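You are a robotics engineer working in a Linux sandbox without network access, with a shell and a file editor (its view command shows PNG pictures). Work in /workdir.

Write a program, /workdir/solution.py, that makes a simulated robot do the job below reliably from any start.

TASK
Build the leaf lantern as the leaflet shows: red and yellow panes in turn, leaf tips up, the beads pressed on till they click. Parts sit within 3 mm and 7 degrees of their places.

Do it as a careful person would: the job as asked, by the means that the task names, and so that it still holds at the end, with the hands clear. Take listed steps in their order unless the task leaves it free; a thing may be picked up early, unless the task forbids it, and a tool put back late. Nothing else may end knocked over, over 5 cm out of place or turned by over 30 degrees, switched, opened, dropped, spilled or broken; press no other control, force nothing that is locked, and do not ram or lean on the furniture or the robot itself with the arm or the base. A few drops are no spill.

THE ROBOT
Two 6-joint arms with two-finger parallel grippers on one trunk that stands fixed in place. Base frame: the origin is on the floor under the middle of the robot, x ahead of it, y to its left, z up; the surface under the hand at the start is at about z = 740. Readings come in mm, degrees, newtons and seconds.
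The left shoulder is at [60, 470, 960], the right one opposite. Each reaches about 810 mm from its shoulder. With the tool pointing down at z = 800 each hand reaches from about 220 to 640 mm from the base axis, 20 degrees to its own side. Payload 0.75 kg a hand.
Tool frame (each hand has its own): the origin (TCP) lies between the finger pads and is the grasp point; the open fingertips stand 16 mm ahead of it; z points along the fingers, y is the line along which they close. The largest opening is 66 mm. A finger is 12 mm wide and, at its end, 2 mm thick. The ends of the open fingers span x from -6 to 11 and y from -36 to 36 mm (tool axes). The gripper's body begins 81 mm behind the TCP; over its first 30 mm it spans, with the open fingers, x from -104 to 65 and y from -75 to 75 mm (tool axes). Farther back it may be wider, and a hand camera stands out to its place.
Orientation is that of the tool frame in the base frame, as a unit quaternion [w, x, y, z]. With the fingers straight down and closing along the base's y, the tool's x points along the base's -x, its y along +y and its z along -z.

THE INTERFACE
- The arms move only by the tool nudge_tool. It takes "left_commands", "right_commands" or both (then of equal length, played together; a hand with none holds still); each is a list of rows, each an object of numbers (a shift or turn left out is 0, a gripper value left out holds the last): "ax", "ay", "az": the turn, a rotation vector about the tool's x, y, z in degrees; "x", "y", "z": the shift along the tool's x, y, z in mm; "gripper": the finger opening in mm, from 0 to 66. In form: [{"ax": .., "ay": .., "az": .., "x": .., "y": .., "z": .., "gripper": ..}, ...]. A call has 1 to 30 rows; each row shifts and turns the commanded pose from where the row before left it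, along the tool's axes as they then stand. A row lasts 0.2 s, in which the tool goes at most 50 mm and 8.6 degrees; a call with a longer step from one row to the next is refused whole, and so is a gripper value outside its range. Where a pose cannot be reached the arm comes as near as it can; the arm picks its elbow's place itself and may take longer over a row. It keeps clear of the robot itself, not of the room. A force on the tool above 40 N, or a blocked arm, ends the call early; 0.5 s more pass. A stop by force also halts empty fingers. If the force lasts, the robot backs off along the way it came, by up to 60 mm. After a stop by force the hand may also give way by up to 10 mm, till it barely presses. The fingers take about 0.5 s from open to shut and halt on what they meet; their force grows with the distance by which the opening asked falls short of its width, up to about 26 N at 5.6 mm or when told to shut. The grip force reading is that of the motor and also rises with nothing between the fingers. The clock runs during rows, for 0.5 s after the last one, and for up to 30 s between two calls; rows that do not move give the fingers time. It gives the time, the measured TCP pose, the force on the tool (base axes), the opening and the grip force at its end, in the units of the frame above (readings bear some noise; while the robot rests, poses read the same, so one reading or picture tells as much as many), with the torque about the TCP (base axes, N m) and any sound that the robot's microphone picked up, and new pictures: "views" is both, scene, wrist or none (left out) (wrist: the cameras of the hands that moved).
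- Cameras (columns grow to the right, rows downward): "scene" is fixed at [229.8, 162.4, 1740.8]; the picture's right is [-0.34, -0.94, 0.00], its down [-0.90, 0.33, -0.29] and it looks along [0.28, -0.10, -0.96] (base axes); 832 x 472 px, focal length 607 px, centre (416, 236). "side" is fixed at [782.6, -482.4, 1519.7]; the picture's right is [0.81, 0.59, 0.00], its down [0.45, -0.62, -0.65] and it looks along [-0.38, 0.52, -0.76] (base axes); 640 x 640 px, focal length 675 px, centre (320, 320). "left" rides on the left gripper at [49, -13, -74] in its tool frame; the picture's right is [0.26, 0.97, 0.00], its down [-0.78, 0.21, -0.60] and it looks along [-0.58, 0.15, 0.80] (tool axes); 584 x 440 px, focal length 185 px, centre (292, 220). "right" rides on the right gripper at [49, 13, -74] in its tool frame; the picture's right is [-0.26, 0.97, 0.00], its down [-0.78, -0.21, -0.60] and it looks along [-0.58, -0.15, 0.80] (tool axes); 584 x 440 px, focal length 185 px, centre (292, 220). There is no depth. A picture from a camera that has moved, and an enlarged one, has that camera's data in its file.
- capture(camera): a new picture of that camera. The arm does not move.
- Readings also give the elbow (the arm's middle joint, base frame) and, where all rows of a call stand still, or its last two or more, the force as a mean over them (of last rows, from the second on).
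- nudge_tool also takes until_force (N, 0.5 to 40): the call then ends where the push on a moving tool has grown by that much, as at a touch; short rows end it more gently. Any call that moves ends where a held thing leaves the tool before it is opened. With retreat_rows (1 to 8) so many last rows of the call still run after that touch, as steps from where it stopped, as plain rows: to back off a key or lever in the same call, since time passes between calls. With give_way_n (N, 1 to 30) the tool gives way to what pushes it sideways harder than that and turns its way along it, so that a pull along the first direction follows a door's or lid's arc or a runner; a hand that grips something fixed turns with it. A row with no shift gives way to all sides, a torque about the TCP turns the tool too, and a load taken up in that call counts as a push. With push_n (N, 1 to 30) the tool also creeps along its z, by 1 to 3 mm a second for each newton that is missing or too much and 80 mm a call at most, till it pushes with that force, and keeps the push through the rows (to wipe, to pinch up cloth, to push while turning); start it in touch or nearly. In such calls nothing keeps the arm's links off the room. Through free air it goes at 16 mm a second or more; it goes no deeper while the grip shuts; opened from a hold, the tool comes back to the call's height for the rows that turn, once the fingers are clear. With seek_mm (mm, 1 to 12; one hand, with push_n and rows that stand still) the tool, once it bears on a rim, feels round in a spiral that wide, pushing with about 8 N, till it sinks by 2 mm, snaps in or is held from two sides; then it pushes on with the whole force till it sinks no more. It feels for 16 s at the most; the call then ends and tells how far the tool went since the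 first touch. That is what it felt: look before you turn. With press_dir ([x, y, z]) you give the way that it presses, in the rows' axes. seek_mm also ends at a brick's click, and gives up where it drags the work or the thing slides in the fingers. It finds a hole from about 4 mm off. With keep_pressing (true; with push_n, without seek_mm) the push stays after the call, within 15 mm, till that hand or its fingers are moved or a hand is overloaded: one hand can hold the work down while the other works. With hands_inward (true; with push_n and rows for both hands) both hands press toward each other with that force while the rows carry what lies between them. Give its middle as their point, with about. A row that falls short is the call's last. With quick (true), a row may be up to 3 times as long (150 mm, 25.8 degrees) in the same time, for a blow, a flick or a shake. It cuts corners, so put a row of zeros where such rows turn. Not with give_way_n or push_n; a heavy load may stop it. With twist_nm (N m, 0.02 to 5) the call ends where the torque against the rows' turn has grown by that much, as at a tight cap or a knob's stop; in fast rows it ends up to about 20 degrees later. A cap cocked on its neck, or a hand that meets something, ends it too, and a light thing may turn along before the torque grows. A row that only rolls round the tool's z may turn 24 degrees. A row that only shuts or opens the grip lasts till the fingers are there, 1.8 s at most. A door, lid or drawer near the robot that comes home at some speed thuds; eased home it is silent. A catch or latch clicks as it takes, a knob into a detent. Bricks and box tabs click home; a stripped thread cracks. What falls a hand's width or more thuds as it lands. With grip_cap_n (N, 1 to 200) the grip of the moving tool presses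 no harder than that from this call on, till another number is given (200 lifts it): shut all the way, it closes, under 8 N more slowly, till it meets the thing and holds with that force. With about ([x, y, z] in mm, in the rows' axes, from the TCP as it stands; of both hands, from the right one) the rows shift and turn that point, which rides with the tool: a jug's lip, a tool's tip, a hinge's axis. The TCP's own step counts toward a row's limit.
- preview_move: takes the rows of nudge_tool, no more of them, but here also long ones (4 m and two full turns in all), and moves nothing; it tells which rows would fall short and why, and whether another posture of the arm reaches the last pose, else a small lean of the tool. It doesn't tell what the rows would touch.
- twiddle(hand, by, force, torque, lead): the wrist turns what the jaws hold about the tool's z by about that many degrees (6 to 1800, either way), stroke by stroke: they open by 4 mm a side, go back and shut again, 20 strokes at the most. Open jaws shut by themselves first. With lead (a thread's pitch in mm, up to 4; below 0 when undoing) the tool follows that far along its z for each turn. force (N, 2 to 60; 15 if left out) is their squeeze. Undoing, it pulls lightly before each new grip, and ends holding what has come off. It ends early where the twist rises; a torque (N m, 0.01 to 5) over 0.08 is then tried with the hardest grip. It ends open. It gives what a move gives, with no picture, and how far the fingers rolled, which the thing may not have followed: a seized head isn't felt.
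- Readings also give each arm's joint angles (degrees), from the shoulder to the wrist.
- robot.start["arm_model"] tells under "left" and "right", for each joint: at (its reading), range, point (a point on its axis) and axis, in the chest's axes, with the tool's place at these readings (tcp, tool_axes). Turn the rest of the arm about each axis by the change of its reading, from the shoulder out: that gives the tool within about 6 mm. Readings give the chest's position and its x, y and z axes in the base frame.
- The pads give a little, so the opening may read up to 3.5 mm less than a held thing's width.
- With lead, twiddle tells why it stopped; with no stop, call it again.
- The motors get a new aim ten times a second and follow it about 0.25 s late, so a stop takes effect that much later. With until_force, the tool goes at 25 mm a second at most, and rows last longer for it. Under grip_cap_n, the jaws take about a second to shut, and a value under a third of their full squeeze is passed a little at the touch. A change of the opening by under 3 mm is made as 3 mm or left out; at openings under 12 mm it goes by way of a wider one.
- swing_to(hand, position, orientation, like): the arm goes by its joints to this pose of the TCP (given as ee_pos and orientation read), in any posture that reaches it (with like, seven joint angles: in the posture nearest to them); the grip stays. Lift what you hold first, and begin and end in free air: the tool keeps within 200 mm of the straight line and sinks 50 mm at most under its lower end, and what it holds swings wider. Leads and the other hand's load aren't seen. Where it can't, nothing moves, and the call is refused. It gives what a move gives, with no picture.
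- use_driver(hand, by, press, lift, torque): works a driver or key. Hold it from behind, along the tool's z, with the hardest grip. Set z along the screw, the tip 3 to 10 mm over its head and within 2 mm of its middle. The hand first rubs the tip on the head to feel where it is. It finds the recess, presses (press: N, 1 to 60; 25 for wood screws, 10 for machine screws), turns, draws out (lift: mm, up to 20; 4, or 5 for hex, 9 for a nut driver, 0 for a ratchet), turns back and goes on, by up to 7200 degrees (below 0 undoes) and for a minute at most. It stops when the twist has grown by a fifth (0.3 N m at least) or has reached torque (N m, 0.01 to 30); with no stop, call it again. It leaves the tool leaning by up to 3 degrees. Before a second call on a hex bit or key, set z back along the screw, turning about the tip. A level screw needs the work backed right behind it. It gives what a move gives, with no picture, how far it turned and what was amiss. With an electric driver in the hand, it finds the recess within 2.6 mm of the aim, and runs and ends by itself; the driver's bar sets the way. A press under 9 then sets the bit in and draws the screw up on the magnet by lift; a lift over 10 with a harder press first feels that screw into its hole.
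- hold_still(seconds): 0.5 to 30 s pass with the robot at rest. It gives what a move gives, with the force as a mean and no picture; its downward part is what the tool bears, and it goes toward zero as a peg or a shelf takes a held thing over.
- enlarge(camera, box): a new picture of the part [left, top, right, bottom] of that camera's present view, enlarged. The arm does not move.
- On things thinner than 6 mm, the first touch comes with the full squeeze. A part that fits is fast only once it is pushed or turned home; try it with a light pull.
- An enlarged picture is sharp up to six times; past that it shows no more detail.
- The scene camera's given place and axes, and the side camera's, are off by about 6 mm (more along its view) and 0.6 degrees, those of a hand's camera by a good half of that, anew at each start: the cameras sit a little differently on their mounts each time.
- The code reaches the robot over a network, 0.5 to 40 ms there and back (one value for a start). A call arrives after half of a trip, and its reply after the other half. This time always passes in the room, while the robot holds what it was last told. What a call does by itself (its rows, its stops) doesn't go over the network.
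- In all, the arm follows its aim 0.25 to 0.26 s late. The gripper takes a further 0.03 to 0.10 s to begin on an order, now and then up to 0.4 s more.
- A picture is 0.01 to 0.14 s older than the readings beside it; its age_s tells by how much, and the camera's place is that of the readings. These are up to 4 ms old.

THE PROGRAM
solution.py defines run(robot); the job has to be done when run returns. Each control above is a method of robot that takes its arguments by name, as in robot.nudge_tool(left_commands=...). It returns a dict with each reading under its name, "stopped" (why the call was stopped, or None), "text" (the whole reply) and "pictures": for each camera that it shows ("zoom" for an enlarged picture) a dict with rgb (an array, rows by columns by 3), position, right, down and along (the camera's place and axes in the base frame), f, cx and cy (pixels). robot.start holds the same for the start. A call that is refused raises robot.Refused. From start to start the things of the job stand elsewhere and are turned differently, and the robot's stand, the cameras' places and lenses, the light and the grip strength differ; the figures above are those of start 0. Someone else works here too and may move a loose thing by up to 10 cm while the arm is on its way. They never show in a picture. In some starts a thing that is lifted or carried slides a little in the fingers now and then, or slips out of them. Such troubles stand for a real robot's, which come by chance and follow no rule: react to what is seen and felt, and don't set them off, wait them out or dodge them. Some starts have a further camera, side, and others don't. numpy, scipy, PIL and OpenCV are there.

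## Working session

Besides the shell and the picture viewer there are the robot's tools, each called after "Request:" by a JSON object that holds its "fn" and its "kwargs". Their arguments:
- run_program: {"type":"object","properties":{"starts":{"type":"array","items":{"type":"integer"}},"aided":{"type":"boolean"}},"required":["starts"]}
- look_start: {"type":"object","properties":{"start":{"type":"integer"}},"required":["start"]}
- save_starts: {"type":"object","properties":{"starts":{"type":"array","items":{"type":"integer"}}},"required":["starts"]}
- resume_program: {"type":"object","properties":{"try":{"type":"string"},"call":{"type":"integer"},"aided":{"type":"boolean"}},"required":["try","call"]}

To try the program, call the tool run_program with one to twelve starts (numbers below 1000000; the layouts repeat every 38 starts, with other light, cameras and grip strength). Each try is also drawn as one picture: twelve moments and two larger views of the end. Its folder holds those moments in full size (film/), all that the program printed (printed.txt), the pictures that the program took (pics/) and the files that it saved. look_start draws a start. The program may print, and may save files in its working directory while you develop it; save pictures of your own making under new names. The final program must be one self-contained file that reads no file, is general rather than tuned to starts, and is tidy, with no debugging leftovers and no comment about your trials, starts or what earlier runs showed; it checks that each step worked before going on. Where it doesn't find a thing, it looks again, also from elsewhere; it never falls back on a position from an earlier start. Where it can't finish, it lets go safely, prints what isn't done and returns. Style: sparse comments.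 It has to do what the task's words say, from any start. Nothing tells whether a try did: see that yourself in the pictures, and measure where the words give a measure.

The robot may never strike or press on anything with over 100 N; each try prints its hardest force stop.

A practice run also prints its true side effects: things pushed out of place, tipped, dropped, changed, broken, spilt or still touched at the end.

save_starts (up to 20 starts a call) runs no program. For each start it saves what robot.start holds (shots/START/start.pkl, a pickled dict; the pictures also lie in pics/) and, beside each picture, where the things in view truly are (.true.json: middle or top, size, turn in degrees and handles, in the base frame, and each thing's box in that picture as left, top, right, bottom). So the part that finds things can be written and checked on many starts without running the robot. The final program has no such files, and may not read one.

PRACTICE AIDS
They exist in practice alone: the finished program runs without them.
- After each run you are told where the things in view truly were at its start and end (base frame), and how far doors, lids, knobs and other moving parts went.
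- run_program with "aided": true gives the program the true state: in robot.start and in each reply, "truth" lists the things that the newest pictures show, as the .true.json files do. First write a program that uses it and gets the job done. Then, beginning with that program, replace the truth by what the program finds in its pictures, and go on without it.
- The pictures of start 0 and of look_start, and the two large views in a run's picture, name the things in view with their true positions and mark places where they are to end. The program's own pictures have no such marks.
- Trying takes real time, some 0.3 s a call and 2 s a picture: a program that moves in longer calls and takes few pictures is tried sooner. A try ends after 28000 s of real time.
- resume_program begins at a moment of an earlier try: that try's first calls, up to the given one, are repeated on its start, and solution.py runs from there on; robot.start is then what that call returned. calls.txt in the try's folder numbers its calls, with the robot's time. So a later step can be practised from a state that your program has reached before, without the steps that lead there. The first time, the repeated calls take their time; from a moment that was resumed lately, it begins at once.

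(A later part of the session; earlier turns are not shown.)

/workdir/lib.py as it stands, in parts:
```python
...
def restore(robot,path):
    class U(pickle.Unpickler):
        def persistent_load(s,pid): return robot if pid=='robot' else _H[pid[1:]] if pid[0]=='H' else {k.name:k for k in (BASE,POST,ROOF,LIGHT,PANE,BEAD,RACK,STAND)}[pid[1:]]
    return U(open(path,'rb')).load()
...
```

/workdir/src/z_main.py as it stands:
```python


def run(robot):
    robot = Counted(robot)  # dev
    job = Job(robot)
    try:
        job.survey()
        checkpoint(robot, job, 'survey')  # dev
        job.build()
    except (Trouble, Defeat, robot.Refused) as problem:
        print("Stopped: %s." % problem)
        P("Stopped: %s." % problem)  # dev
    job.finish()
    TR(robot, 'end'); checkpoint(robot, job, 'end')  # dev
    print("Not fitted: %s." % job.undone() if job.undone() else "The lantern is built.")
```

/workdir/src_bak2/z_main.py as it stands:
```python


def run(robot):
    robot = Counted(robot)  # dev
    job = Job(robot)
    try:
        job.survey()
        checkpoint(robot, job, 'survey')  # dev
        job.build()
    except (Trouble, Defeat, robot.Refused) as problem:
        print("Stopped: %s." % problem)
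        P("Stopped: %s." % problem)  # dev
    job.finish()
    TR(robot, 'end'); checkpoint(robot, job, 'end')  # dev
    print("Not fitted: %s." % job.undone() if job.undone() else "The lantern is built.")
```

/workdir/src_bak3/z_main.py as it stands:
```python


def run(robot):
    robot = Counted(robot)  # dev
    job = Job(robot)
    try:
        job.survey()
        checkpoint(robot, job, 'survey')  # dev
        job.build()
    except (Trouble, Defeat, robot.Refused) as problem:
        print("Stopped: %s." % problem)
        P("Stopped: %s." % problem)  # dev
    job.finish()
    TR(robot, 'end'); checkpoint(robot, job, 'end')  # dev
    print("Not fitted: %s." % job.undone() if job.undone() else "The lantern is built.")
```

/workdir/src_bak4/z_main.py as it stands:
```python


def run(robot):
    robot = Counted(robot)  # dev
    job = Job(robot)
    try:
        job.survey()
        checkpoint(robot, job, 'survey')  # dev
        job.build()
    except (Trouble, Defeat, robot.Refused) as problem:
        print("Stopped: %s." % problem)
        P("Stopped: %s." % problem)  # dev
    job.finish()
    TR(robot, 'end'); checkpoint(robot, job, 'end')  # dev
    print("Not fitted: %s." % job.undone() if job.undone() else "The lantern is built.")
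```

```bash
cd /workdir; cat lib.py | head -150; awk '/^bead 3 from/{f=1} f' runs/028_start52/log.txt | cut -c1-260 | head -75; ls runs/028_start52/show | tail -30
```

```text
import glob as _g, pickle, time, sys
for _f in sorted(_g.glob('/workdir/src/[a-y]_*.py')): exec(compile(open(_f).read(),_f,'exec'))
np.set_printoptions(precision=2, suppress=True, linewidth=190)
import json
from PIL import Image
def loadpic(path):
    d=json.load(open(path[:-4]+'.json')); d['rgb']=np.array(Image.open(path).convert('RGB')); return d

import os
TIMES={}
class Counted:
    """dev wrapper: counts calls, keeps last truth"""
    def __init__(s,robot,n=0):
        s._r=robot; s.n=n; s.start=robot.start; s.Refused=robot.Refused; s.truth={}
    def __getattr__(s,k):
        f=getattr(s._r,k)
        def g(**kw):
            s.n+=1
            t=time.time(); r=f(**kw); x=TIMES.setdefault(k[:3],[0,0]); x[0]+=1; x[1]+=time.time()-t
            if isinstance(r,dict) and r.get('truth'): s.last_truth=r['truth']
            return r
        return g
_out=None
def P(*a):
    global _out
    if _out is None: _out=open('log.txt','w')
    print(*a,file=_out,flush=True)
DEG=np.r_[1,1,1,RAD,RAD,RAD]
import io
class _Pk(pickle.Pickler):
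    def persistent_id(s,o):
        if isinstance(o,Counted): return 'robot'
        if isinstance(o,Kind): return 'K'+o.name
        if isinstance(o,Hand): return 'H'+('left' if o.body[-1].middle[1]<0 else 'right')
    def reducer_override(s,o):
        if isinstance(o,type) and o.__name__ in globals() and globals()[o.__name__] is o: return _cls,(o.__name__,)
        return NotImplemented
def _cls(n): return globals()[n]
_n=[0]
def SHOW(name,views,things,blockers):
    v=views[-1]; _n[0]+=1; os.makedirs('show',exist_ok=True); fn='show/%03d_%s_%s'%(_n[0],name,things[-1].kind.name[:4])
    cv2.imwrite(fn+'.jpg',overlay(v,things,blockers)[...,::-1],[1,92]); print('    #%d'%_n[0],file=_out)
    if KEEP: pickle.dump(([dict(rgb=cv2.imencode('.png',w.rgb)[1],**{k:x for k,x in w.__dict__.items() if k not in('rgb','smooth')}) for w in views],[(t.kind.name,t.T) for t in things],[(s.points,T) for s,T in blockers]),open(fn+'.pkl','wb'))
KEEP=True
MOVES=[]
def loadshow(fn):
    V,TH,BL=pickle.load(open(fn,'rb')); out=[]
    for d in V:
        v=View.__new__(View); v.__dict__.update(d); v.rgb=cv2.imdecode(d['rgb'],1); v.smooth=cv2.GaussianBlur(v.rgb,(0,0),0.7); out.append(v)
    K={k.name:k for k in (BASE,POST,ROOF,LIGHT,PANE,BEAD)}
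    return out,[Thing(K[n],T) for n,T in TH],[(Solid(p),T) for p,T in BL]
def ODD(r):
    o=[l for l in r['text'].split('\n') if l.strip() and not l.startswith(('t:','left_','right_','chest','left joints','right joints','truth'))]
    if o or r['stopped']: P('  !!',r['stopped'],' | '.join(o)[:300])
def checkpoint(robot,state,name=''):
    with open('ck_%04d.pkl'%robot.n,'wb') as f: _Pk(f).dump(state)
    pickle.dump(MOVES,open('moves.pkl','wb')); P('checkpoint',robot.n,name,'cpu',round(time.process_time()),{k:(v[0],round(v[1]/v[0],2)) for k,v in TIMES.items()})
def restore(robot,path):
    class U(pickle.Unpickler):
        def persistent_load(s,pid): return robot if pid=='robot' else _H[pid[1:]] if pid[0]=='H' else {k.name:k for k in (BASE,POST,ROOF,LIGHT,PANE,BEAD,RACK,STAND)}[pid[1:]]
    return U(open(path,'rb')).load()
def box(c,s): return np.array(list(itertools.product(*[(c[i]-s[i],c[i]+s[i]) for i in range(3)])))
def aim(a,eye,target,prefer=None):
    """dev: tool pose whose camera at eye looks roughly at target"""
    best=None
    z0=unit(np.array(target,float)-eye)
    for dx in (0,-15,15,-30,30):
      for roll in range(0,360,10):
        x=unit(np.cross(z0,EZ) if abs(z0[2])<0.95 else np.cross(z0,EX)); C=frame(np.c_[x,np.cross(z0,x),z0],eye)@turn(EZ,roll)@turn(EX,dx)
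        T=C@inv(a.cal.lens()); q=a.reachable(T)
        if q is None: continue
        low=apply(T,np.r_[box((0,0,-40),(15,45,56)),box((-20,0,-110),(85,75,30))])[:,2].min()
        c=abs(dx)*0.02+abs(q[3])+abs(q[5])*0.5+max(0,30-low)*0.2+(prefer(T) if prefer else 0)
        if best is None or c<best[0]: best=c,T,low
    return best[1]
def loadviews(run):
    out=[]
    for d in pickle.load(open(run+'/views.pkl','rb')):
        v=View.__new__(View); v.__dict__.update(d); out.append(v)
        if not hasattr(v,'smooth'):
            v.free=True; v.smooth=cv2.GaussianBlur(v.rgb,(0,0),0.7); v.balance(np.array([0,0,4.6])); v.mask(_H[v.side].seen_solids(v.tool,v.width))
    return out
def rectify(v,T,xr,yr,S,grid=None,gamma=1.0):
    """dev: picture of the plane z=0 of frame T; x to the right, y up"""
    a,b=np.meshgrid(np.arange(xr[0],xr[1],1/S),np.arange(yr[1],yr[0],-1/S))
    px=v.project(apply(T,np.stack([a,b,0*a],-1))).astype(np.float32)
    im=cv2.remap((255*(v.rgb/255.)**gamma).astype(np.uint8),px[...,0],px[...,1],cv2.INTER_CUBIC)
    if grid:
        o=im.copy()
        for k in np.arange(math.ceil(xr[0]/grid)*grid,xr[1],grid):
            u=int(round((k-xr[0])*S)); cv2.line(o,(u,0),(u,9999),(0,255,255) if k else (255,0,0),1); cv2.putText(im,'%g'%k,(u,12),0,0.38,(255,0,255)); cv2.putText(o,'%g'%k,(u,12),0,0.38,(255,0,255))
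        for k in np.arange(math.ceil(yr[0]/grid)*grid,yr[1],grid):
            u=int(round((yr[1]-k)*S)); cv2.line(o,(0,u),(9999,u),(0,255,255) if k else (255,0,0),1); cv2.putText(im,'%g'%k,(0,u),0,0.38,(255,0,255)); cv2.putText(o,'%g'%k,(0,u),0,0.38,(255,0,255))
        im=cv2.addWeighted(im,0.55,o,0.45,0)
    return im
def side_of(v,T):
    """dev: frame whose xy plane holds T's z axis (as y) and faces the camera"""
    eye=apply(inv(T),v.T[:3,3]); n=unit(np.array([eye[0],eye[1],0])); return T@frame(np.c_[np.cross(EZ,n),EZ,n])
def odd(a): return [l for l in a.heard.split('\n') if not l.startswith(('t:','left_','right_','chest','left joints','right joints')) and 'chest axes' not in l]
_H={k:Hand(k) for k in ('left','right')}
def overlay(v,things,blockers=(),S=1,crop=None):
    """dev: outline points drawn on the picture"""
    im=cv2.resize(v.rgb,None,fx=S,fy=S,interpolation=cv2.INTER_CUBIC)
    at,n,c=outline(v,things,list(blockers)); px=(v.project(at)+0.5)*S-0.5
    for p in px: cv2.circle(im,tuple((p*16).astype(int).tolist()),12,(0,255,255),-1,cv2.LINE_AA,4)
    if crop is not None and len(px):
        lo=np.maximum(px.min(0)-crop,0).astype(int); hi=(px.max(0)+crop).astype(int); im=im[lo[1]:hi[1],lo[0]:hi[0]]
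    return np.ascontiguousarray(im)
_TB={}
def TR(robot,tag=''):
    """dev: true state of the parts in the lantern, relative to the base"""
    t=getattr(robot,'__dict__',{}).get('last_truth') or []
    for x in t:
        if x['name']=='lantern base': _TB['b']=x
    if 'b' not in _TB: return
    b=_TB['b']; c=np.array(b['centre']); out=['base %d,%d/%d/%d'%(*c[:2],b['yaw'],b['tilt'])]
    for x in t:
        d=np.array(x['centre'])-c; r=np.hypot(*d[:2]); a=math.degrees(math.atan2(d[1],d[0]))
        if r<90 and x is not b and 'light' not in x['name']:
            out.append('%s@%d r%d z%d t%d'%(x['name'].split()[-1][:2],round(a)%360,round(r),x['foot_top_z'][0]-749,x['tilt']))
    P('   T',tag,' | '.join(sorted(out)))
bead 3 from [ 547.   -182.49   -0.  ] 3.1 [('take', 'r', ((0, 0, 7.9), 0, 15), 0), ('fit', 'r', ((0, 0, 7.9), 0, 15), 0)]
  examine [ 547.13 -182.65    7.9 ] 0 0.62 0.49
    #196
bead 3 from [ 547.13 -182.65    0.  ] 3.1 [('take', 'r', ((0, 0, 7.9), 0, 15), 0), ('fit', 'r', ((0, 0, 7.9), 0, 15), 0)]
  locate bead [ 0.09 -0.03  0.03  0.17 -0.42 -0.07] 0.64 200 True
    #197
  locate bead [-0.    0.02  0.01  0.15 -0.31 -0.02] 0.68 192 True
    #198
  grip right 14.3 0.69 [ 0.48 -0.56  0.21  0.38  0.16  0.1 ]
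  draw [-0.47 -0.56 -6.9  -0.02  0.05 -0.19] 0
  draw [-0.08 -0.57  0.6   0.06 -0.13  0.19] 0
  hold bead [-0.36 -0.22 -0.51  0.02 -0.24 -0.  ] 0.72 0.72 77 2
    #199
bead 3 from [ 547.27 -183.13   16.29] 2.4 [('fit', 'r', ((0, 0, 7.9), 0, 15), 1)]
  lantern [-0.02 -0.04 -0.04  0.01 -0.01  0.21] 0.73 357 True
    #200
  hold bead [ 0.04 -0.01 -0.04 -0.   -0.11  0.  ] 0.76 0.76 79 2
    #201
   T  base 532,40/-90/0 | be@329 r62 z125 t0 | pa@120 r53 z29 t0 | pa@180 r54 z29 t0 | pa@240 r53 z29 t0 | pa@299 r54 z29 t0 | pa@359 r54 z29 t0 | pa@60 r53 z29 t0 | po@150 r61 z16 t0 | po@210 r62 z16 t0 | po@270 r62 z16 t0 | po@30 r62 z16 t0 | po@329 r63 z16 
  lantern [ 0.08  0.13 -0.07  0.   -0.01 -0.02] 0.78 297 True
    #202
  hold bead [ 0.01 -0.01 -0.03  0.01  0.   -0.  ] 0.77 0.76 81 2
    #203
   T  base 532,40/-90/0 | be@329 r62 z125 t0 | pa@120 r53 z29 t0 | pa@180 r54 z29 t0 | pa@240 r53 z29 t0 | pa@299 r54 z29 t0 | pa@359 r54 z29 t0 | pa@60 r53 z29 t0 | po@150 r61 z16 t0 | po@210 r62 z16 t0 | po@270 r62 z16 t0 | po@30 r62 z16 t0 | po@329 r63 z16 
  hover [ 0.21 -0.41 12.14 -0.07 -0.15 -0.09] 1.03
  probe [ 0.44  0.93  2.03  0.3  -0.21 -0.03] [7.8 8.  0.1]
  lantern [ 0.04 -0.06 -0.02  0.   -0.   -0.03] 0.76 285 True
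    #204
  hold bead [ 0.08  0.06 -0.08 -0.03  0.17  0.02] 0.74 0.75 77 2
    #205
   T  base 532,40/-90/0 | be@329 r62 z125 t0 | pa@120 r53 z29 t0 | pa@180 r54 z29 t0 | pa@240 r53 z29 t0 | pa@299 r54 z29 t0 | pa@359 r54 z29 t0 | pa@60 r53 z29 t0 | po@150 r61 z16 t0 | po@210 r62 z16 t0 | po@270 r62 z16 t0 | po@30 r62 z16 t0 | po@329 r63 z16 
  seen [ 0.37  0.57  1.93  0.2  -0.14  0.06]
  press 3 0 [ 3.1   3.99 12.26] -5.7 -0.8 False 3
  press 6 0 [1.79 2.79 7.32] 8.5 7.8 False 3
  press 9 0 [-0.11  0.95  6.75] -4.8 -0.2 False 3
  press 12 0 [-1.16 -0.1   0.95] 3.9 5.9 False 3
  press 15 0 [-1.76 -1.59  1.26] -4.8 4.7 False 3
  press 19 0 [-2.27 -3.06  0.25] -0.5 11.9 False 3
  home [-2.4  -3.17  0.25 -0.84  0.94 -0.01] [-0.3  -0.44 11.93] 0
click right ((0, 0, 15.8), 0, 30)
  lantern [ 0.14  0.26  0.1  -0.01  0.01  0.12] 0.68 543 True
    #206
  over 0.63 [-0.13 -0.28  4.05]
  press 3 0 [0.32 0.62 2.48] 3.5 7.3 False 3
  press 6 0 [-0.02 -1.16  1.55] -0.7 9.7 False 3
  press 9 0 [-1.18 -2.01  1.09] -0.9 11.6 False 3
  press 12 0 [-1.28 -2.21  0.89] 5.5 16.3 False 3
  press 15 0 [-2.39 -4.52  0.8 ] 3.3 19.0 False 3
  press 19 0 [-3.81 -6.41  0.46] 1.6 24.2 False 3
  press 19 2.5 [-5.67 -7.96  0.51] 5.2 25.5 False 3
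  press 19 5 [ -6.77 -10.01   0.09] 4.8 27.9 False 3
  press 19 5 [ -6.87 -10.12   0.08] 1.5 27.4 False 3
  press 19 0 [-6.25 -9.62  0.48] -4.5 18.8 False 3
  press 19 -3 [-3.36 -5.52  0.78] 1.5 17.9 False 3
  press 19 0 [-4.74 -7.46  0.53] -2.9 21.0 False 3
    #207
   T  base 532,40/-90/0 | be@323 r63 z128 t4 | pa@122 r52 z29 t3 | pa@183 r55 z29 t3 | pa@239 r57 z29 t4 | pa@297 r55 z29 t3 | pa@357 r52 z29 t3 | pa@59 r51 z29 t4 | po@152 r62 z16 t3 | po@211 r66 z16 t4 | po@268 r65 z16 t4 | po@28 r60 z23 t4 | po@327 r62 z20 
  watch [0. 0. 0. 0. 0. 0.] 0.0 0
  check [0. 0. 0. 0. 0. 0.] 0.0 0.0 0
   T  base 532,40/-90/0 | be@329 r62 z125 t0 | pa@0 r54 z29 t0 | pa@119 r54 z29 t0 | pa@179 r54 z29 t0 | pa@240 r54 z29 t0 | pa@300 r54 z29 t0 | pa@60 r53 z29 t0 | po@150 r61 z16 t0 | po@210 r62 z16 t0 | po@270 r62 z16 t0 | po@30 r62 z16 t0 | po@330 r62 z16 t0
  watch [-0.25  0.22  0.02 -0.   -0.    0.11] 1.0 12
  check [ 0.46 -0.18  1.37  0.6  -0.77  0.01] 0.65 0.72 86
   T  base 532,40/-90/0 | be@329 r62 z125 t0 | pa@0 r54 z29 t0 | pa@119 r54 z29 t0 | pa@179 r54 z29 t0 | pa@240 r54 z29 t0 | pa@300 r54 z29 t0 | pa@60 r53 z29 t0 | po@150 r61 z16 t0 | po@210 r62 z16 t0 | po@270 r62 z16 t0 | po@30 r62 z16 t0 | po@330 r62 z16 t0
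    #208
click right ((0, 0, 15.8), 0, 30)
  lantern [-0.14 -0.21  0.05  0.    0.01  0.15] 0.59 544 True
    #209
  over 0.86 [0.16 0.19 6.29]
  press 3 0 [0.29 0.47 1.72] 1.0 9.2 False 3
  press 6 0 [-0.28 -1.08  1.19] -0.4 10.6 False 3
  press 9 0 [-1.62 -1.43  0.86] -0.9 13.3 False 3
  press 12 0 [-1.62 -2.51  0.74] 3.4 16.2 False 3
  press 15 0 [-2.96 -3.49  0.82] 3.8 19.1 False 3
  press 19 0 [-3.82 -5.68  0.39] 2.3 24.7 False 3
  press 19 2.5 [-5.29 -7.02  0.26] 2.5 26.2 False 3
209_lantern_base.jpg
209_lantern_base.pkl
210_pressed_bead.jpg
210_pressed_bead.pkl
211_check_bead.jpg
211_check_bead.pkl
212_lantern_base.jpg
212_lantern_base.pkl
213_pressed_bead.jpg
213_pressed_bead.pkl
214_check_bead.jpg
214_check_bead.pkl
215_lantern_base.jpg
215_lantern_base.pkl
216_pressed_bead.jpg
216_pressed_bead.pkl
217_check_bead.jpg
217_check_bead.pkl
218_lantern_base.jpg
218_lantern_base.pkl
219_pressed_bead.jpg
219_pressed_bead.pkl
220_check_bead.jpg
220_check_bead.pkl
221_lantern_base.jpg
221_lantern_base.pkl
222_pressed_bead.jpg
222_pressed_bead.pkl
223_check_bead.jpg
223_check_bead.pkl
```

```bash
cd /workdir; ls -d src_bak* ; for d in src_bak3 src_bak4; do echo == $d; grep -n -A26 'def press' $d/i_job.py; grep -n -A10 'def press' $d/c_arm.py; done; ls runs | tr '\n' ' '; ls *.py | tr '\n' ' '
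```

```text
src_bak1
src_bak2
src_bak3
src_bak4
== src_bak3
384:    def press(self, q, point, force, rows=3):
385-        """With the joints at q, bear on a point with a force through their springs."""
386-        bend = self.jacobian(point)[:3].T @ force / self.STIFFNESS
387-        goal = q + bend + self.bands.lead(q, np.clip(bend / (0.5 * RAD), -1, 1))
388-        return self.send([self.command + (goal - self.command) * (i + 1) / rows for i in range(rows)], pause=2)
389-
390-    def grip(self, opening, **options):
391-        self.send([], pause=2, grip=opening, **options)
392-        return self.width
393-
394-    def picture(self, pic):
== src_bak4
389:    def press(self, arm, home, tip):
390-        """Press ever harder, swaying so that the bead comes upright on its pin, till it clicks or the fingers slip."""
391-        q, point, out, side = arm.q, apply(home, tip), -inward(arm, home), 0
392-        for force, sway in PRESSES:
393-            if arm.clicked() or apply(arm.pose, tip)[2] < point[2] - 3:
394-                break
395-            if not arm.press(q, point, out * (side + sway) - EZ * force):
396-                break
397-            side += 0.7 * (arm.force @ out + sway - 3)
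398-            P('  press', force, sway, apply(arm.pose, tip) - point, round(arm.force @ out, 1), round(arm.force[2], 1), round(side, 1), arm.heard)  # dev
399-
400-    def click(self, bead):
401-        """Press a bead home with the tips of the shut fingers."""
402-        obstacles = Obstacles(self.bench.fixed + self.bench.solids(bead))
403-        ways = [(found[0] + 3 * poke.cost + arm.parked + self.failures["click", arm, poke.name], arm, poke, found[1])
404-                for arm in self.arms for poke in POKES if (found := taking(arm, poke, BEAD, bead.T, obstacles, 20))]
405-        if not ways or self.failures["click"] > 5:
406-            raise Defeat("a bead could not be pressed home")
407-        _, arm, poke, pose = min(ways, key=lambda way: way[0])
408-        self.failures.update(["click", ("click", arm, poke.name)])
409-        place, tip = inv(self.base.T) @ pose @ poke.pose, apply(inv(poke.pose), (0, 0, BEAD_HIGH))
410-        P('click', arm.side, poke.name)  # dev
411-        self.travel(arm, raised(self.base.T @ place, 20), 0)
412-        self.feel_lantern(self.look(arm, corners([bead]) - (0, 0, 8)))
413-        home = self.base.T @ place
414-        self.line(arm, raised(home, 7), step=6)
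415-        off = self.settle(arm, raised(home, 5), tip, (0.6, 1.5, 2))
388:    def press(self, q, point, force, rows=2):
389-        """With the joints at q and about to go down, bear on a point with a force through their springs."""
390-        J = self.jacobian(point)
391-        way = np.clip(np.linalg.lstsq(J, np.r_[-EZ, 0, 0, 0], rcond=None)[0] / (0.05 * RAD), -1, 1)
392-        goal = q + J[:3].T @ force / self.STIFFNESS + self.bands.lead(q, 0.6 * way)
393-        return self.send([self.command + (goal - self.command) * (i + 1) / rows for i in range(rows)], pause=2)
394-
395-    def grip(self, opening, **options):
396-        self.send([], pause=2, grip=opening, **options)
397-        return self.width
398-
002_start0 003_start0 004_start1 004_start12 004_start3 004_start9 005_start1 005_start3 006_start1 006_start3 007_start9 008_start9 009_start9 010_start9 011_start9 012_start9 013_start9 014_start9 015_start9 016_start11 016_start15 016_start16 016_start4 016_start7 016_start8 017_start4 018_start4 018_start8 018_start9 019_start4 020_start9 021_start11 021_start16 021_start7 022_start11 023_start42 023_start45 023_start47 023_start54 024_start38 024_start46 024_start49 024_start53 024_start83 024_start85 025_start38 025_start40 025_start43 025_start46 025_start48 025_start49 025_start51 025_start53 026_start38 026_start40 026_start43 026_start44 026_start49 026_start50 026_start51 026_start53 027_start38 028_start39 028_start41 028_start52 028_start55 028_start56 028_start57 028_start76 028_start78 build.py dev.py e1.py lib.py mont.py plot.py show.py sol_dev_keep.py solution.py sub.py summ.py t1.py t10.py t11.py t12.py t13.py t14.py t15.py t16.py t17.py t18.py t19.py t2.py t20.py t21.py t22.py t23.py t24.py t25.py t26.py t27.py t28.py t29.py t3.py t30.py t31.py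 t4.py t5.py t6.py t7.py t8.py t9.py t_fit.py t_fr.py t_g2.py t_g3.py t_g4.py t_grid.py t_hand.py t_rect.py 
```

```bash
cd /workdir; cat t20.py; cat build.py; tail -5 runs/028_start52/calls.txt | cut -c1-300; grep -n 'checkpoint' runs/028_start52/log.txt | cut -c1-80 | tail -12
```

```text
from lib import *
M=pickle.load(open('runs/%s/moves.pkl'%sys.argv[1],'rb'))
for m in M:
    side,free,n,pause,q0,c0,anchor,way,run,cmd,q1,load,J,call=m
    if int(sys.argv[2])<=call<=int(sys.argv[3]): print(call,side[0],n,'q0',np.degrees(q0).round(),'want',np.degrees(anchor-q0).round(1),'miss',np.degrees(q1-anchor),'mm',J[:3]@(q1-anchor))
import glob,sys,re,shutil,os
mode=sys.argv[1] if len(sys.argv)>1 else ''
if mode in('dev','resume'):
    s="import sys; sys.path.insert(0,'/workdir')\nfrom lib import *\n"+open('src/z_main.py').read()
    if mode=='resume':
        s=s.replace('Counted(robot)','Counted(robot,%d)'%int(sys.argv[3])).replace('Job(robot)',"restore(robot,'/workdir/runs/%s/ck_%04d.pkl')"%(sys.argv[2],int(sys.argv[3]))).replace('job.survey()',sys.argv[4] if len(sys.argv)>4 else 'pass')
    s=s.replace('def run(robot):','def run0(robot):')+"""
def run(robot):
    import traceback
    try: run0(robot)
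    except Exception: P(traceback.format_exc()); print('CRASH',traceback.format_exc()[-300:])
"""
else:
    s=''.join(l for f in sorted(glob.glob('src/[a-z]_*.py')) for l in open(f) if not l.rstrip().endswith('# dev'))
open('solution.py','w').write(s); compile(s,'solution.py','exec'); print(len(s.splitlines()),'lines')
1065 1257.7 s enlarge
1066 1259.8 s nudge_tool
1067 1259.9 s capture
1068 1260.0 s enlarge
1069 1264.2 s nudge_tool
358:checkpoint 392 pane 5 cpu 79 {'swi': (2, 0.68), 'nud': (236, 1.68), 'cap': (
399:checkpoint 439 pane 1 cpu 85 {'swi': (2, 0.68), 'nud': (263, 1.68), 'cap': (
438:checkpoint 483 pane 4 cpu 90 {'swi': (2, 0.68), 'nud': (287, 1.69), 'cap': (
476:checkpoint 521 pane 3 cpu 94 {'swi': (2, 0.68), 'nud': (311, 1.71), 'cap': (
515:checkpoint 573 pane 2 cpu 99 {'swi': (2, 0.68), 'nud': (343, 1.73), 'cap': (
551:checkpoint 611 pane 0 cpu 101 {'swi': (2, 0.68), 'nud': (367, 1.77), 'cap': 
586:checkpoint 652 roof 0 cpu 104 {'swi': (2, 0.68), 'nud': (388, 1.81), 'cap': 
639:checkpoint 707 bead 5 cpu 111 {'swi': (2, 0.68), 'nud': (423, 1.87), 'cap': 
667:checkpoint 754 trouble cpu 130 {'swi': (2, 0.68), 'nud': (448, 1.98), 'cap':
711:checkpoint 806 bead 0 cpu 135 {'swi': (2, 0.68), 'nud': (481, 2.12), 'cap': 
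750:checkpoint 850 bead 4 cpu 142 {'swi': (2, 0.68), 'nud': (509, 2.2), 'cap': (
945:checkpoint 1069 end cpu 155 {'swi': (2, 0.68), 'nud': (662, 2.68), 'cap': (2
```

```bash
cd /workdir; python3 t20.py 028_start52 870 900; sed -n 875,905p runs/028_start52/calls.txt | cut -c1-200; python3 - <<'E'
from lib import *
j=restore(None,'runs/028_start52/ck_0850.pkl')
for a in j.arms:
    print(a.side, np.degrees(a.bands.x[:24]).reshape(6,4).round(2).tolist(), a.bands.x[24:])
M=pickle.load(open('runs/028_start52/moves.pkl','rb'))
for m in M:
    side,free,n,pause,q0,c0,anchor,way,run,cmd,q1,load,J,call=m
    if 876<=call<=895: print(call,side[0],free,'way',way,'cmd-anchor',np.degrees(cmd-anchor),'cmd-q1',np.degrees(cmd-q1))
E
```

```text
872 r 14 q0 [28. 45. 75.  3. 45. -6.] want [ 20.8  14.8 -55.8  -3.4  42.1  10.8] miss [-0.03 -2.89  5.88  0.01 -3.12 -0.03] mm [-1.82 -2.43 -1.01]
873 r 1 q0 [49. 57. 25. -0. 84.  4.] want [ 0.   1.7 -2.4  0.   0.8  0.1] miss [ 0.02 -0.43  0.88 -0.15 -0.23 -0.05] mm [-0.58 -1.09 -0.42]
876 r 1 q0 [49. 58. 23. -0. 84.  4.] want [ 0.   0.   0.9  0.2 -1.1  0. ] miss [ 0.03  0.2  -1.81  0.11  1.2   0.04] mm [-0.16  0.8   7.7 ]
877 r 1 q0 [49. 59. 23. -0. 84.  4.] want [ 0.   0.   1.4 -0.2 -0.9  0. ] miss [ 0.01 -0.1   0.98  0.03 -0.6   0.03] mm [-0.53 -0.32 -4.26]
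878 r 1 q0 [49. 59. 25. -0. 83.  4.] want [ 0.   0.  -0.7  0.   0.4 -0.1] miss [-0.02  0.03  0.55  0.   -0.09  0.13] mm [-0.68 -1.04 -3.54]
879 r 1 q0 [49. 59. 25. -0. 83.  4.] want [ 0.   0.  -0.6  0.   0.1 -0.1] miss [ 0.01  0.01 -0.69 -0.03  0.47  0.1 ] mm [0.17 0.16 3.63]
880 r 1 q0 [49. 59. 23. -0. 84.  4.] want [ 0.   0.3  0.   0.   0.  -0.1] miss [ 0.02 -0.37  1.33 -0.18 -0.74  0.07] mm [-0.31 -0.86 -3.32]
881 r 1 q0 [49. 59. 25. -0. 83.  4.] want [ 0.   0.  -0.6  0.1  0.2  0. ] miss [-0.02  0.06 -0.18  0.06  0.22  0.04] mm [-0.17 -0.25  0.24]
882 r 1 q0 [49. 59. 24. -0. 83.  4.] want [ 0.   0.   0.2  0.1 -0.2 -0.1] miss [ 0.   -0.06  0.83 -0.06 -0.43  0.14] mm [-0.39 -0.73 -4.03]
885 r 1 q0 [49. 58. 25. -0. 82.  4.] want [ 0.   0.  -0.4  0.1  0.1  0. ] miss [ 0.02  0.08  0.22 -0.04  0.07  0.06] mm [-0.68 -0.64 -2.23]
886 r 1 q0 [49. 59. 25. -0. 82.  4.] want [ 0.   0.  -0.3  0.   0.   0. ] miss [ 0.02  0.06 -1.16  0.    0.71  0.01] mm [0.25 0.64 5.79]
887 r 1 q0 [49. 59. 24. -0. 83.  4.] want [ 0.   0.   1.  -0.1 -0.6  0. ] miss [-0.04 -0.06  1.06 -0.02 -0.61 -0.06] mm [-0.23 -0.99 -5.24]
888 r 1 q0 [49. 59. 26. -0. 82.  4.] want [ 0.   0.  -0.9  0.1  0.5  0. ] miss [-0.01  0.02 -0.38 -0.16  0.39  0.04] mm [ 0.3  -0.67  1.71]
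889 r 1 q0 [49. 59. 24. -0. 83.  4.] want [ 0.   0.   0.3  0.2 -0.4  0. ] miss [ 0.02 -0.05  0.08 -0.18 -0.01  0.01] mm [ 0.17 -0.35  0.11]
890 r 4 q0 [49. 58. 25. -0. 83.  4.] want [ 0.  -0.5  3.1  0.2 -2.6 -0.1] miss [-0.01 -0.24  0.25  0.04 -0.42  0.05] mm [0.53 0.73 1.44]
893 r 1 q0 [49. 58. 29. -0. 79.  4.] want [ 0.   0.   0.4 -0.  -0.2  0.1] miss [ 0.04  1.36 -3.03  0.01  1.3   0.03] mm [1.6  2.51 2.21]
875 1042.6 s enlarge
876 1043.8 s nudge_tool
877 1044.7 s nudge_tool
878 1045.7 s nudge_tool
879 1046.6 s nudge_tool
880 1047.6 s nudge_tool
881 1048.5 s nudge_tool
882 1049.3 s nudge_tool
883 1049.3 s capture
884 1049.4 s enlarge
885 1050.5 s nudge_tool
886 1051.5 s nudge_tool
887 1052.4 s nudge_tool
888 1053.3 s nudge_tool
889 1054.3 s nudge_tool
890 1055.8 s nudge_tool
891 1055.9 s capture
892 1056.0 s enlarge
893 1056.9 s nudge_tool
894 1058.2 s nudge_tool
895 1059.6 s nudge_tool
896 1060.9 s nudge_tool
897 1062.3 s nudge_tool
898 1063.6 s nudge_tool
899 1065.0 s nudge_tool
900 1066.3 s nudge_tool
901 1068.2 s nudge_tool
902 1070.3 s nudge_tool
903 1070.3 s capture
904 1070.4 s enlarge
905 1071.9 s nudge_tool
left [[0.04, 0.0, 0.13, 0.0], [-0.12, -1.48, 0.54, 0.66], [-0.14, -0.35, 0.33, -0.06], [0.08, -0.15, 0.19, 0.05], [0.06, -0.07, 0.15, -0.0], [0.03, 0.0, 0.13, 0.0]] [-0.36  1.03 -1.68]
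right [[0.15, 0.0, 0.13, 0.0], [-0.14, -1.43, 0.56, 0.77], [-0.09, -0.26, 0.43, -0.1], [0.1, -0.17, 0.14, 0.04], [0.01, -0.14, 0.23, 0.05], [-0.05, 0.0, 0.13, 0.0]] [ 2.2  -0.15  0.51]
876 r True way [ 0.  0.  1.  1. -1.  0.] cmd-anchor [ 0.08  0.08 -3.98  0.26  1.74 -0.15] cmd-q1 [ 0.06 -0.12 -2.17  0.15  0.55 -0.18]
877 r True way [ 0.  0.  1. -1. -1.  0.] cmd-anchor [ 0.08 -0.15 -3.5  -0.02  1.49 -0.15] cmd-q1 [ 0.07 -0.05 -4.48 -0.05  2.1  -0.18]
878 r True way [ 0.  0. -1.  0.  1. -1.] cmd-anchor [ 0.08 -0.03 -4.39  0.12  2.12 -0.29] cmd-q1 [ 0.09 -0.06 -4.94  0.12  2.21 -0.41]
879 r True way [ 0.  0. -1.  0.  1. -1.] cmd-anchor [ 0.08  0.06 -4.58  0.12  2.2  -0.29] cmd-q1 [ 0.07  0.05 -3.89  0.14  1.73 -0.39]
880 r True way [ 0.  1.  0.  0.  0. -1.] cmd-anchor [ 0.08  1.52 -4.25  0.12  1.95 -0.29] cmd-q1 [ 0.06  1.89 -5.58  0.29  2.69 -0.35]
881 r True way [ 0.  0. -1.  1.  1.  0.] cmd-anchor [ 0.08  0.12 -4.79  0.25  2.33 -0.15] cmd-q1 [ 0.1   0.06 -4.62  0.2   2.11 -0.19]
882 r True way [ 0.  0.  1.  1. -1. -1.] cmd-anchor [ 0.08  0.09 -4.13  0.25  1.82 -0.29] cmd-q1 [ 0.08  0.15 -4.95  0.32  2.25 -0.43]
885 r True way [ 0.  0. -1.  1.  1.  0.] cmd-anchor [ 0.08  0.1  -4.76  0.25  2.3  -0.15] cmd-q1 [ 0.06  0.03 -4.98  0.29  2.23 -0.21]
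886 r True way [ 0.  0. -1.  0.  0.  0.] cmd-anchor [ 0.08  0.16 -4.86  0.12  2.12 -0.15] cmd-q1 [ 0.06  0.1  -3.7   0.11  1.41 -0.16]
887 r True way [ 0.  0.  1. -1. -1.  0.] cmd-anchor [ 0.08 -0.01 -3.92 -0.02  1.7  -0.15] cmd-q1 [ 0.12  0.05 -4.98 -0.    2.31 -0.09]
888 r True way [ 0.  0. -1.  1.  1.  0.] cmd-anchor [ 0.08  0.14 -4.81  0.25  2.31 -0.15] cmd-q1 [ 0.09  0.12 -4.44  0.42  1.92 -0.19]
889 r True way [ 0.  0.  1.  1. -1.  0.] cmd-anchor [ 0.08  0.09 -4.11  0.25  1.79 -0.15] cmd-q1 [ 0.06  0.14 -4.19  0.43  1.8  -0.16]
890 r False way [ 0. -1.  1.  1. -1. -1.] cmd-anchor [ 0.08 -1.73 -3.35  0.26  1.41 -0.29] cmd-q1 [ 0.08 -1.49 -3.61  0.22  1.83 -0.34]
893 r False way [ 0.  1.  1. -1. -1.  1.] cmd-anchor [ 0.08  1.03 -3.13 -0.02  1.3  -0.01] cmd-q1 [ 0.04 -0.32 -0.1  -0.03 -0.   -0.05]
```

```bash
cd /workdir; cat > t32.py <<'E'
from lib import *
import glob
rows=[]
for r in sorted(glob.glob('runs/02[4-8]_*/moves.pkl')):
    for m in pickle.load(open(r,'rb')):
        side,free,n,pause,q0,c0,anchor,way,run,cmd,q1,load,J,call=m
        rows.append((r[5:16],side,free,call,np.degrees(cmd[2]),np.degrees(cmd-q1)[2],np.degrees(cmd-q1)[1],np.degrees(cmd[1]),n,np.degrees(c0[2])))
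c=np.array([r[4] for r in rows]); d=np.array([r[5] for r in rows]); f=np.array([r[2] for r in rows])
for lo in list(range(8,34,2))+[36,40,50,60]:
    s=(c>=lo)&(c<lo+2)&f
    if s.sum(): print(lo,s.sum(),np.percentile(d[s],[0,5,25,50,75,95,100]).round(1))
last=None
for r in rows:
    if r[2] and abs(r[5])>2.2:
        k=(r[0],r[1],r[3]//30)
        if k!=last: print(r[0],r[1],r[3],'cmd el %.1f from %.1f  cmd-q el %.1f sh %.1f  sh %.0f n %d'%(r[4],r[9],r[5],r[6],r[7],r[8]))
        last=k
E
python3 t32.py
```

```text
12 4 [-11.  -10.4  -8.1  -5.9  -4.   -2.3  -1.8]
14 12 [-4.7 -4.2 -2.1 -1.   0.8  3.   3.7]
16 6 [-5.9 -5.6 -4.1 -2.2 -1.7 -0.9 -0.7]
18 21 [-5.6 -4.9 -3.7 -1.6  0.9  4.   4.3]
20 21 [-5.  -5.  -3.8 -1.2 -0.1  2.1  2.2]
22 17 [-2.8 -2.1 -0.5  0.1  1.1  2.5  3.6]
24 41 [-2.7 -2.4 -1.3 -0.4  0.8  5.2  6.4]
26 50 [-3.1 -2.6 -1.7 -0.9 -0.   2.   5.5]
28 67 [-2.9 -2.3 -0.8 -0.2  0.5  1.3  2.2]
30 158 [-3.8 -2.1 -0.8 -0.1  0.8  1.8  3.2]
32 234 [-3.  -2.  -0.8 -0.3  0.5  1.3  2.3]
36 379 [-3.  -1.8 -0.7 -0.1  0.4  1.5  2.8]
40 331 [-3.7 -1.8 -0.9 -0.4  0.2  1.3  2.9]
50 472 [-3.3 -1.7 -0.9 -0.3  0.2  1.1  2.1]
60 371 [-2.5 -1.4 -0.7 -0.3  0.2  0.8  1.7]
024_start38 left 107 cmd el 45.7 from 47.0  cmd-q el -2.5 sh 0.4  sh 52 n 1
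024_start38 left 172 cmd el 35.1 from 49.1  cmd-q el -3.0 sh 0.6  sh 55 n 6
024_start38 left 196 cmd el 38.0 from 40.7  cmd-q el -2.2 sh -2.3  sh 48 n 2
024_start38 left 230 cmd el 34.8 from 40.9  cmd-q el -2.3 sh -2.2  sh 50 n 6
024_start38 left 641 cmd el 46.6 from 114.0  cmd-q el -62.3 sh 34.7  sh 44 n 25
024_start38 left 668 cmd el 47.7 from 111.8  cmd-q el -58.7 sh 32.2  sh 43 n 25
024_start46 left 207 cmd el 23.3 from 24.1  cmd-q el 2.2 sh -2.7  sh 61 n 1
024_start46 left 225 cmd el 27.7 from 26.5  cmd-q el 2.3 sh -2.1  sh 59 n 1
024_start46 left 261 cmd el 37.1 from 36.7  cmd-q el 2.2 sh -2.1  sh 59 n 1
024_start46 left 364 cmd el 37.9 from 61.3  cmd-q el 2.4 sh -1.6  sh 59 n 30
024_start46 right 405 cmd el 18.6 from 99.2  cmd-q el -3.6 sh 0.9  sh 60 n 15
024_start46 right 489 cmd el 42.2 from 44.9  cmd-q el -2.4 sh 0.8  sh 46 n 30
024_start46 right 539 cmd el 28.1 from 67.7  cmd-q el -2.9 sh 0.5  sh 53 n 19
024_start46 right 561 cmd el 43.2 from 57.5  cmd-q el -2.5 sh 0.3  sh 54 n 11
024_start53 left 306 cmd el 36.8 from 43.1  cmd-q el -2.2 sh 0.1  sh 58 n 3
024_start53 left 524 cmd el 18.3 from 93.4  cmd-q el 3.4 sh -2.7  sh 63 n 24
024_start53 right 672 cmd el 34.9 from 105.4  cmd-q el -2.6 sh 0.4  sh 54 n 15
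024_start83 right 474 cmd el 34.2 from 32.1  cmd-q el 2.8 sh -3.6  sh 54 n 1
024_start83 right 534 cmd el 36.5 from 36.7  cmd-q el 2.7 sh -4.2  sh 52 n 1
024_start83 left 676 cmd el 35.7 from 56.9  cmd-q el 2.9 sh -4.4  sh 48 n 17
024_start83 left 702 cmd el 34.8 from 38.0  cmd-q el 3.6 sh -4.8  sh 46 n 6
024_start83 right 947 cmd el 41.2 from 44.2  cmd-q el -2.5 sh 0.1  sh 59 n 2
024_start83 right 968 cmd el 41.1 from 40.9  cmd-q el -2.7 sh -1.7  sh 56 n 3
024_start85 right 341 cmd el 19.8 from 97.9  cmd-q el 4.3 sh -2.9  sh 53 n 16
024_start85 right 460 cmd el 32.1 from 29.0  cmd-q el 2.3 sh -3.9  sh 47 n 1
025_start38 right 459 cmd el 33.8 from 83.0  cmd-q el -2.3 sh 0.1  sh 53 n 17
025_start38 right 559 cmd el 28.3 from 29.3  cmd-q el -2.3 sh -2.9  sh 61 n 2
025_start38 right 631 cmd el 37.6 from 85.4  cmd-q el -2.3 sh -0.0  sh 54 n 25
025_start38 right 740 cmd el 31.6 from 32.1  cmd-q el -2.2 sh -0.2  sh 64 n 1
025_start40 left 91 cmd el 52.4 from 85.3  cmd-q el -27.9 sh 11.6  sh 43 n 22
025_start40 left 275 cmd el 46.8 from 47.7  cmd-q el -2.2 sh 0.4  sh 52 n 1
025_start40 left 469 cmd el 51.7 from 118.9  cmd-q el -2.6 sh 0.4  sh 43 n 19
025_start40 left 533 cmd el 51.2 from 51.2  cmd-q el -2.4 sh -3.0  sh 49 n 2
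025_start40 left 619 cmd el 47.7 from 91.9  cmd-q el -2.4 sh 0.4  sh 47 n 7
025_start40 left 787 cmd el 70.4 from 120.2  cmd-q el -2.4 sh 0.5  sh 32 n 16
025_start40 left 813 cmd el 52.8 from 120.2  cmd-q el -2.4 sh 0.3  sh 43 n 19
025_start43 left 158 cmd el 83.1 from 114.0  cmd-q el -30.9 sh -15.9  sh 20 n 31
025_start43 right 277 cmd el 34.7 from 66.4  cmd-q el -3.4 sh 0.9  sh 57 n 11
025_start43 right 476 cmd el 50.4 from 120.0  cmd-q el -2.9 sh 0.6  sh 43 n 26
025_start43 left 485 cmd el 47.3 from 123.1  cmd-q el -2.4 sh 0.5  sh 51 n 18
025_start43 right 503 cmd el 62.6 from 83.6  cmd-q el -2.6 sh 0.6  sh 38 n 15
025_start43 right 568 cmd el 49.9 from 119.8  cmd-q el -2.7 sh 0.5  sh 44 n 26
025_start43 left 581 cmd el 50.7 from 112.3  cmd-q el -2.6 sh 0.5  sh 45 n 15
025_start43 right 595 cmd el 62.4 from 97.5  cmd-q el -2.4 sh 0.5  sh 39 n 19
025_start43 left 606 cmd el 40.3 from 89.8  cmd-q el -2.2 sh 0.2  sh 51 n 9
025_start43 right 620 cmd el 50.1 from 119.9  cmd-q el -3.3 sh 0.9  sh 44 n 26
025_start43 left 633 cmd el 50.3 from 112.1  cmd-q el -2.2 sh 0.3  sh 45 n 15
025_start46 right 476 cmd el 36.9 from 38.8  cmd-q el -2.2 sh 0.4  sh 55 n 1
025_start46 right 487 cmd el 34.9 from 35.6  cmd-q el -2.3 sh -1.1  sh 56 n 1
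025_start46 right 519 cmd el 28.0 from 85.6  cmd-q el -3.1 sh 0.7  sh 48 n 14
025_start48 right 488 cmd el 31.2 from 54.5  cmd-q el -3.8 sh 1.0  sh 54 n 18
025_start48 right 823 cmd el 43.5 from 121.3  cmd-q el -2.6 sh 0.5  sh 43 n 19
025_start48 right 945 cmd el 47.1 from 62.9  cmd-q el -2.5 sh 0.3  sh 51 n 12
025_start48 right 1024 cmd el 45.3 from 62.0  cmd-q el -2.3 sh 0.3  sh 57 n 12
025_start48 right 1053 cmd el 44.8 from 82.4  cmd-q el -2.4 sh 0.4  sh 57 n 22
025_start48 right 1119 cmd el 50.5 from 50.8  cmd-q el -2.3 sh 0.5  sh 53 n 1
025_start49 left 580 cmd el 28.9 from 39.7  cmd-q el -2.3 sh 0.3  sh 51 n 6
025_start49 left 606 cmd el 27.3 from 59.5  cmd-q el -2.4 sh 0.5  sh 55 n 16
025_start51 left 172 cmd el 45.4 from 70.9  cmd-q el 2.3 sh -1.8  sh 49 n 22
025_start53 left 520 cmd el 26.8 from 20.4  cmd-q el 5.5 sh -5.3  sh 59 n 4
025_start53 right 598 cmd el 34.1 from 105.4  cmd-q el -3.0 sh 0.7  sh 54 n 15
025_start53 right 649 cmd el 33.5 from 104.5  cmd-q el -2.5 sh 0.6  sh 54 n 15
026_start38 left 179 cmd el 34.4 from 40.9  cmd-q el -2.5 sh 0.3  sh 56 n 2
026_start40 left 393 cmd el 20.0 from 23.1  cmd-q el -3.0 sh -0.4  sh 64 n 2
026_start43 left 358 cmd el 36.6 from 96.4  cmd-q el -3.0 sh 1.1  sh 55 n 22
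026_start43 right 400 cmd el 29.6 from 104.4  cmd-q el -2.8 sh 0.5  sh 52 n 16
026_start43 right 442 cmd el 27.3 from 81.5  cmd-q el 2.7 sh -2.0  sh 49 n 26
026_start43 right 565 cmd el 30.3 from 27.4  cmd-q el 2.6 sh -4.4  sh 46 n 1
026_start43 right 868 cmd el 39.6 from 39.4  cmd-q el 2.3 sh -2.8  sh 51 n 1
026_start43 right 881 cmd el 38.4 from 37.7  cmd-q el 2.8 sh -2.9  sh 51 n 1
026_start43 right 1062 cmd el 40.9 from 36.5  cmd-q el 2.8 sh -4.2  sh 44 n 2
026_start43 right 1172 cmd el 46.0 from 43.8  cmd-q el 2.2 sh -1.6  sh 48 n 3
026_start44 left 601 cmd el 37.4 from 44.3  cmd-q el -2.3 sh 0.5  sh 63 n 4
026_start49 left 592 cmd el 37.6 from 36.0  cmd-q el 2.4 sh -4.1  sh 47 n 1
026_start50 right 801 cmd el 25.9 from 38.7  cmd-q el -2.7 sh 0.5  sh 54 n 6
026_start51 right 422 cmd el 17.1 from 93.1  cmd-q el -2.6 sh 0.5  sh 54 n 21
026_start53 left 377 cmd el 30.7 from 31.6  cmd-q el -2.4 sh -1.5  sh 61 n 1
026_start53 right 794 cmd el 37.4 from 37.9  cmd-q el -2.6 sh 0.6  sh 56 n 1
028_start41 right 547 cmd el 29.0 from 81.6  cmd-q el -2.9 sh 0.7  sh 48 n 26
028_start41 right 753 cmd el 12.9 from 68.6  cmd-q el -7.1 sh 1.9  sh 62 n 16
028_start41 right 883 cmd el 27.0 from 122.9  cmd-q el -3.1 sh 1.0  sh 54 n 15
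028_start52 right 693 cmd el 48.0 from 49.8  cmd-q el -2.4 sh 0.2  sh 51 n 2
028_start52 right 811 cmd el 34.7 from 67.3  cmd-q el -2.5 sh 0.4  sh 60 n 29
028_start52 right 872 cmd el 13.6 from 72.8  cmd-q el -11.0 sh 4.7  sh 62 n 14
028_start52 right 901 cmd el 21.6 from 23.9  cmd-q el -3.8 sh -1.6  sh 53 n 6
028_start52 right 1004 cmd el 50.3 from 63.4  cmd-q el -2.7 sh -1.8  sh 36 n 10
028_start52 right 1043 cmd el 59.5 from 58.6  cmd-q el -2.3 sh 0.7  sh 41 n 4
028_start52 right 1066 cmd el 49.9 from 57.2  cmd-q el -2.9 sh -1.6  sh 36 n 6
028_start55 left 128 cmd el 26.5 from 26.8  cmd-q el -2.6 sh -1.0  sh 59 n 1
028_start56 left 102 cmd el 43.5 from 79.2  cmd-q el -2.7 sh 0.5  sh 52 n 20
028_start56 left 1077 cmd el 36.2 from 119.8  cmd-q el -2.2 sh 0.4  sh 49 n 16
028_start56 right 1421 cmd el 37.7 from 34.2  cmd-q el 2.8 sh -4.0  sh 50 n 3
028_start56 left 1610 cmd el 78.2 from 119.8  cmd-q el -3.1 sh 2.9  sh 44 n 20
028_start57 right 611 cmd el 38.5 from 91.6  cmd-q el -3.6 sh 1.0  sh 47 n 15
028_start57 right 630 cmd el 43.1 from 42.7  cmd-q el -2.3 sh -2.2  sh 45 n 1
028_start57 right 737 cmd el 56.6 from 62.4  cmd-q el -2.8 sh 0.5  sh 55 n 4
028_start57 right 771 cmd el 52.6 from 85.2  cmd-q el -3.0 sh 0.6  sh 54 n 22
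028_start57 right 798 cmd el 47.1 from 84.3  cmd-q el -2.2 sh 0.2  sh 56 n 22
028_start57 right 932 cmd el 32.2 from 33.5  cmd-q el -2.5 sh 0.2  sh 63 n 1
028_start78 right 349 cmd el 24.5 from 25.1  cmd-q el -2.4 sh 0.3  sh 57 n 1
028_start78 right 933 cmd el 17.5 from 68.9  cmd-q el -4.6 sh 1.9  sh 62 n 15
028_start78 right 965 cmd el 30.2 from 33.1  cmd-q el -2.4 sh -2.1  sh 54 n 3
```

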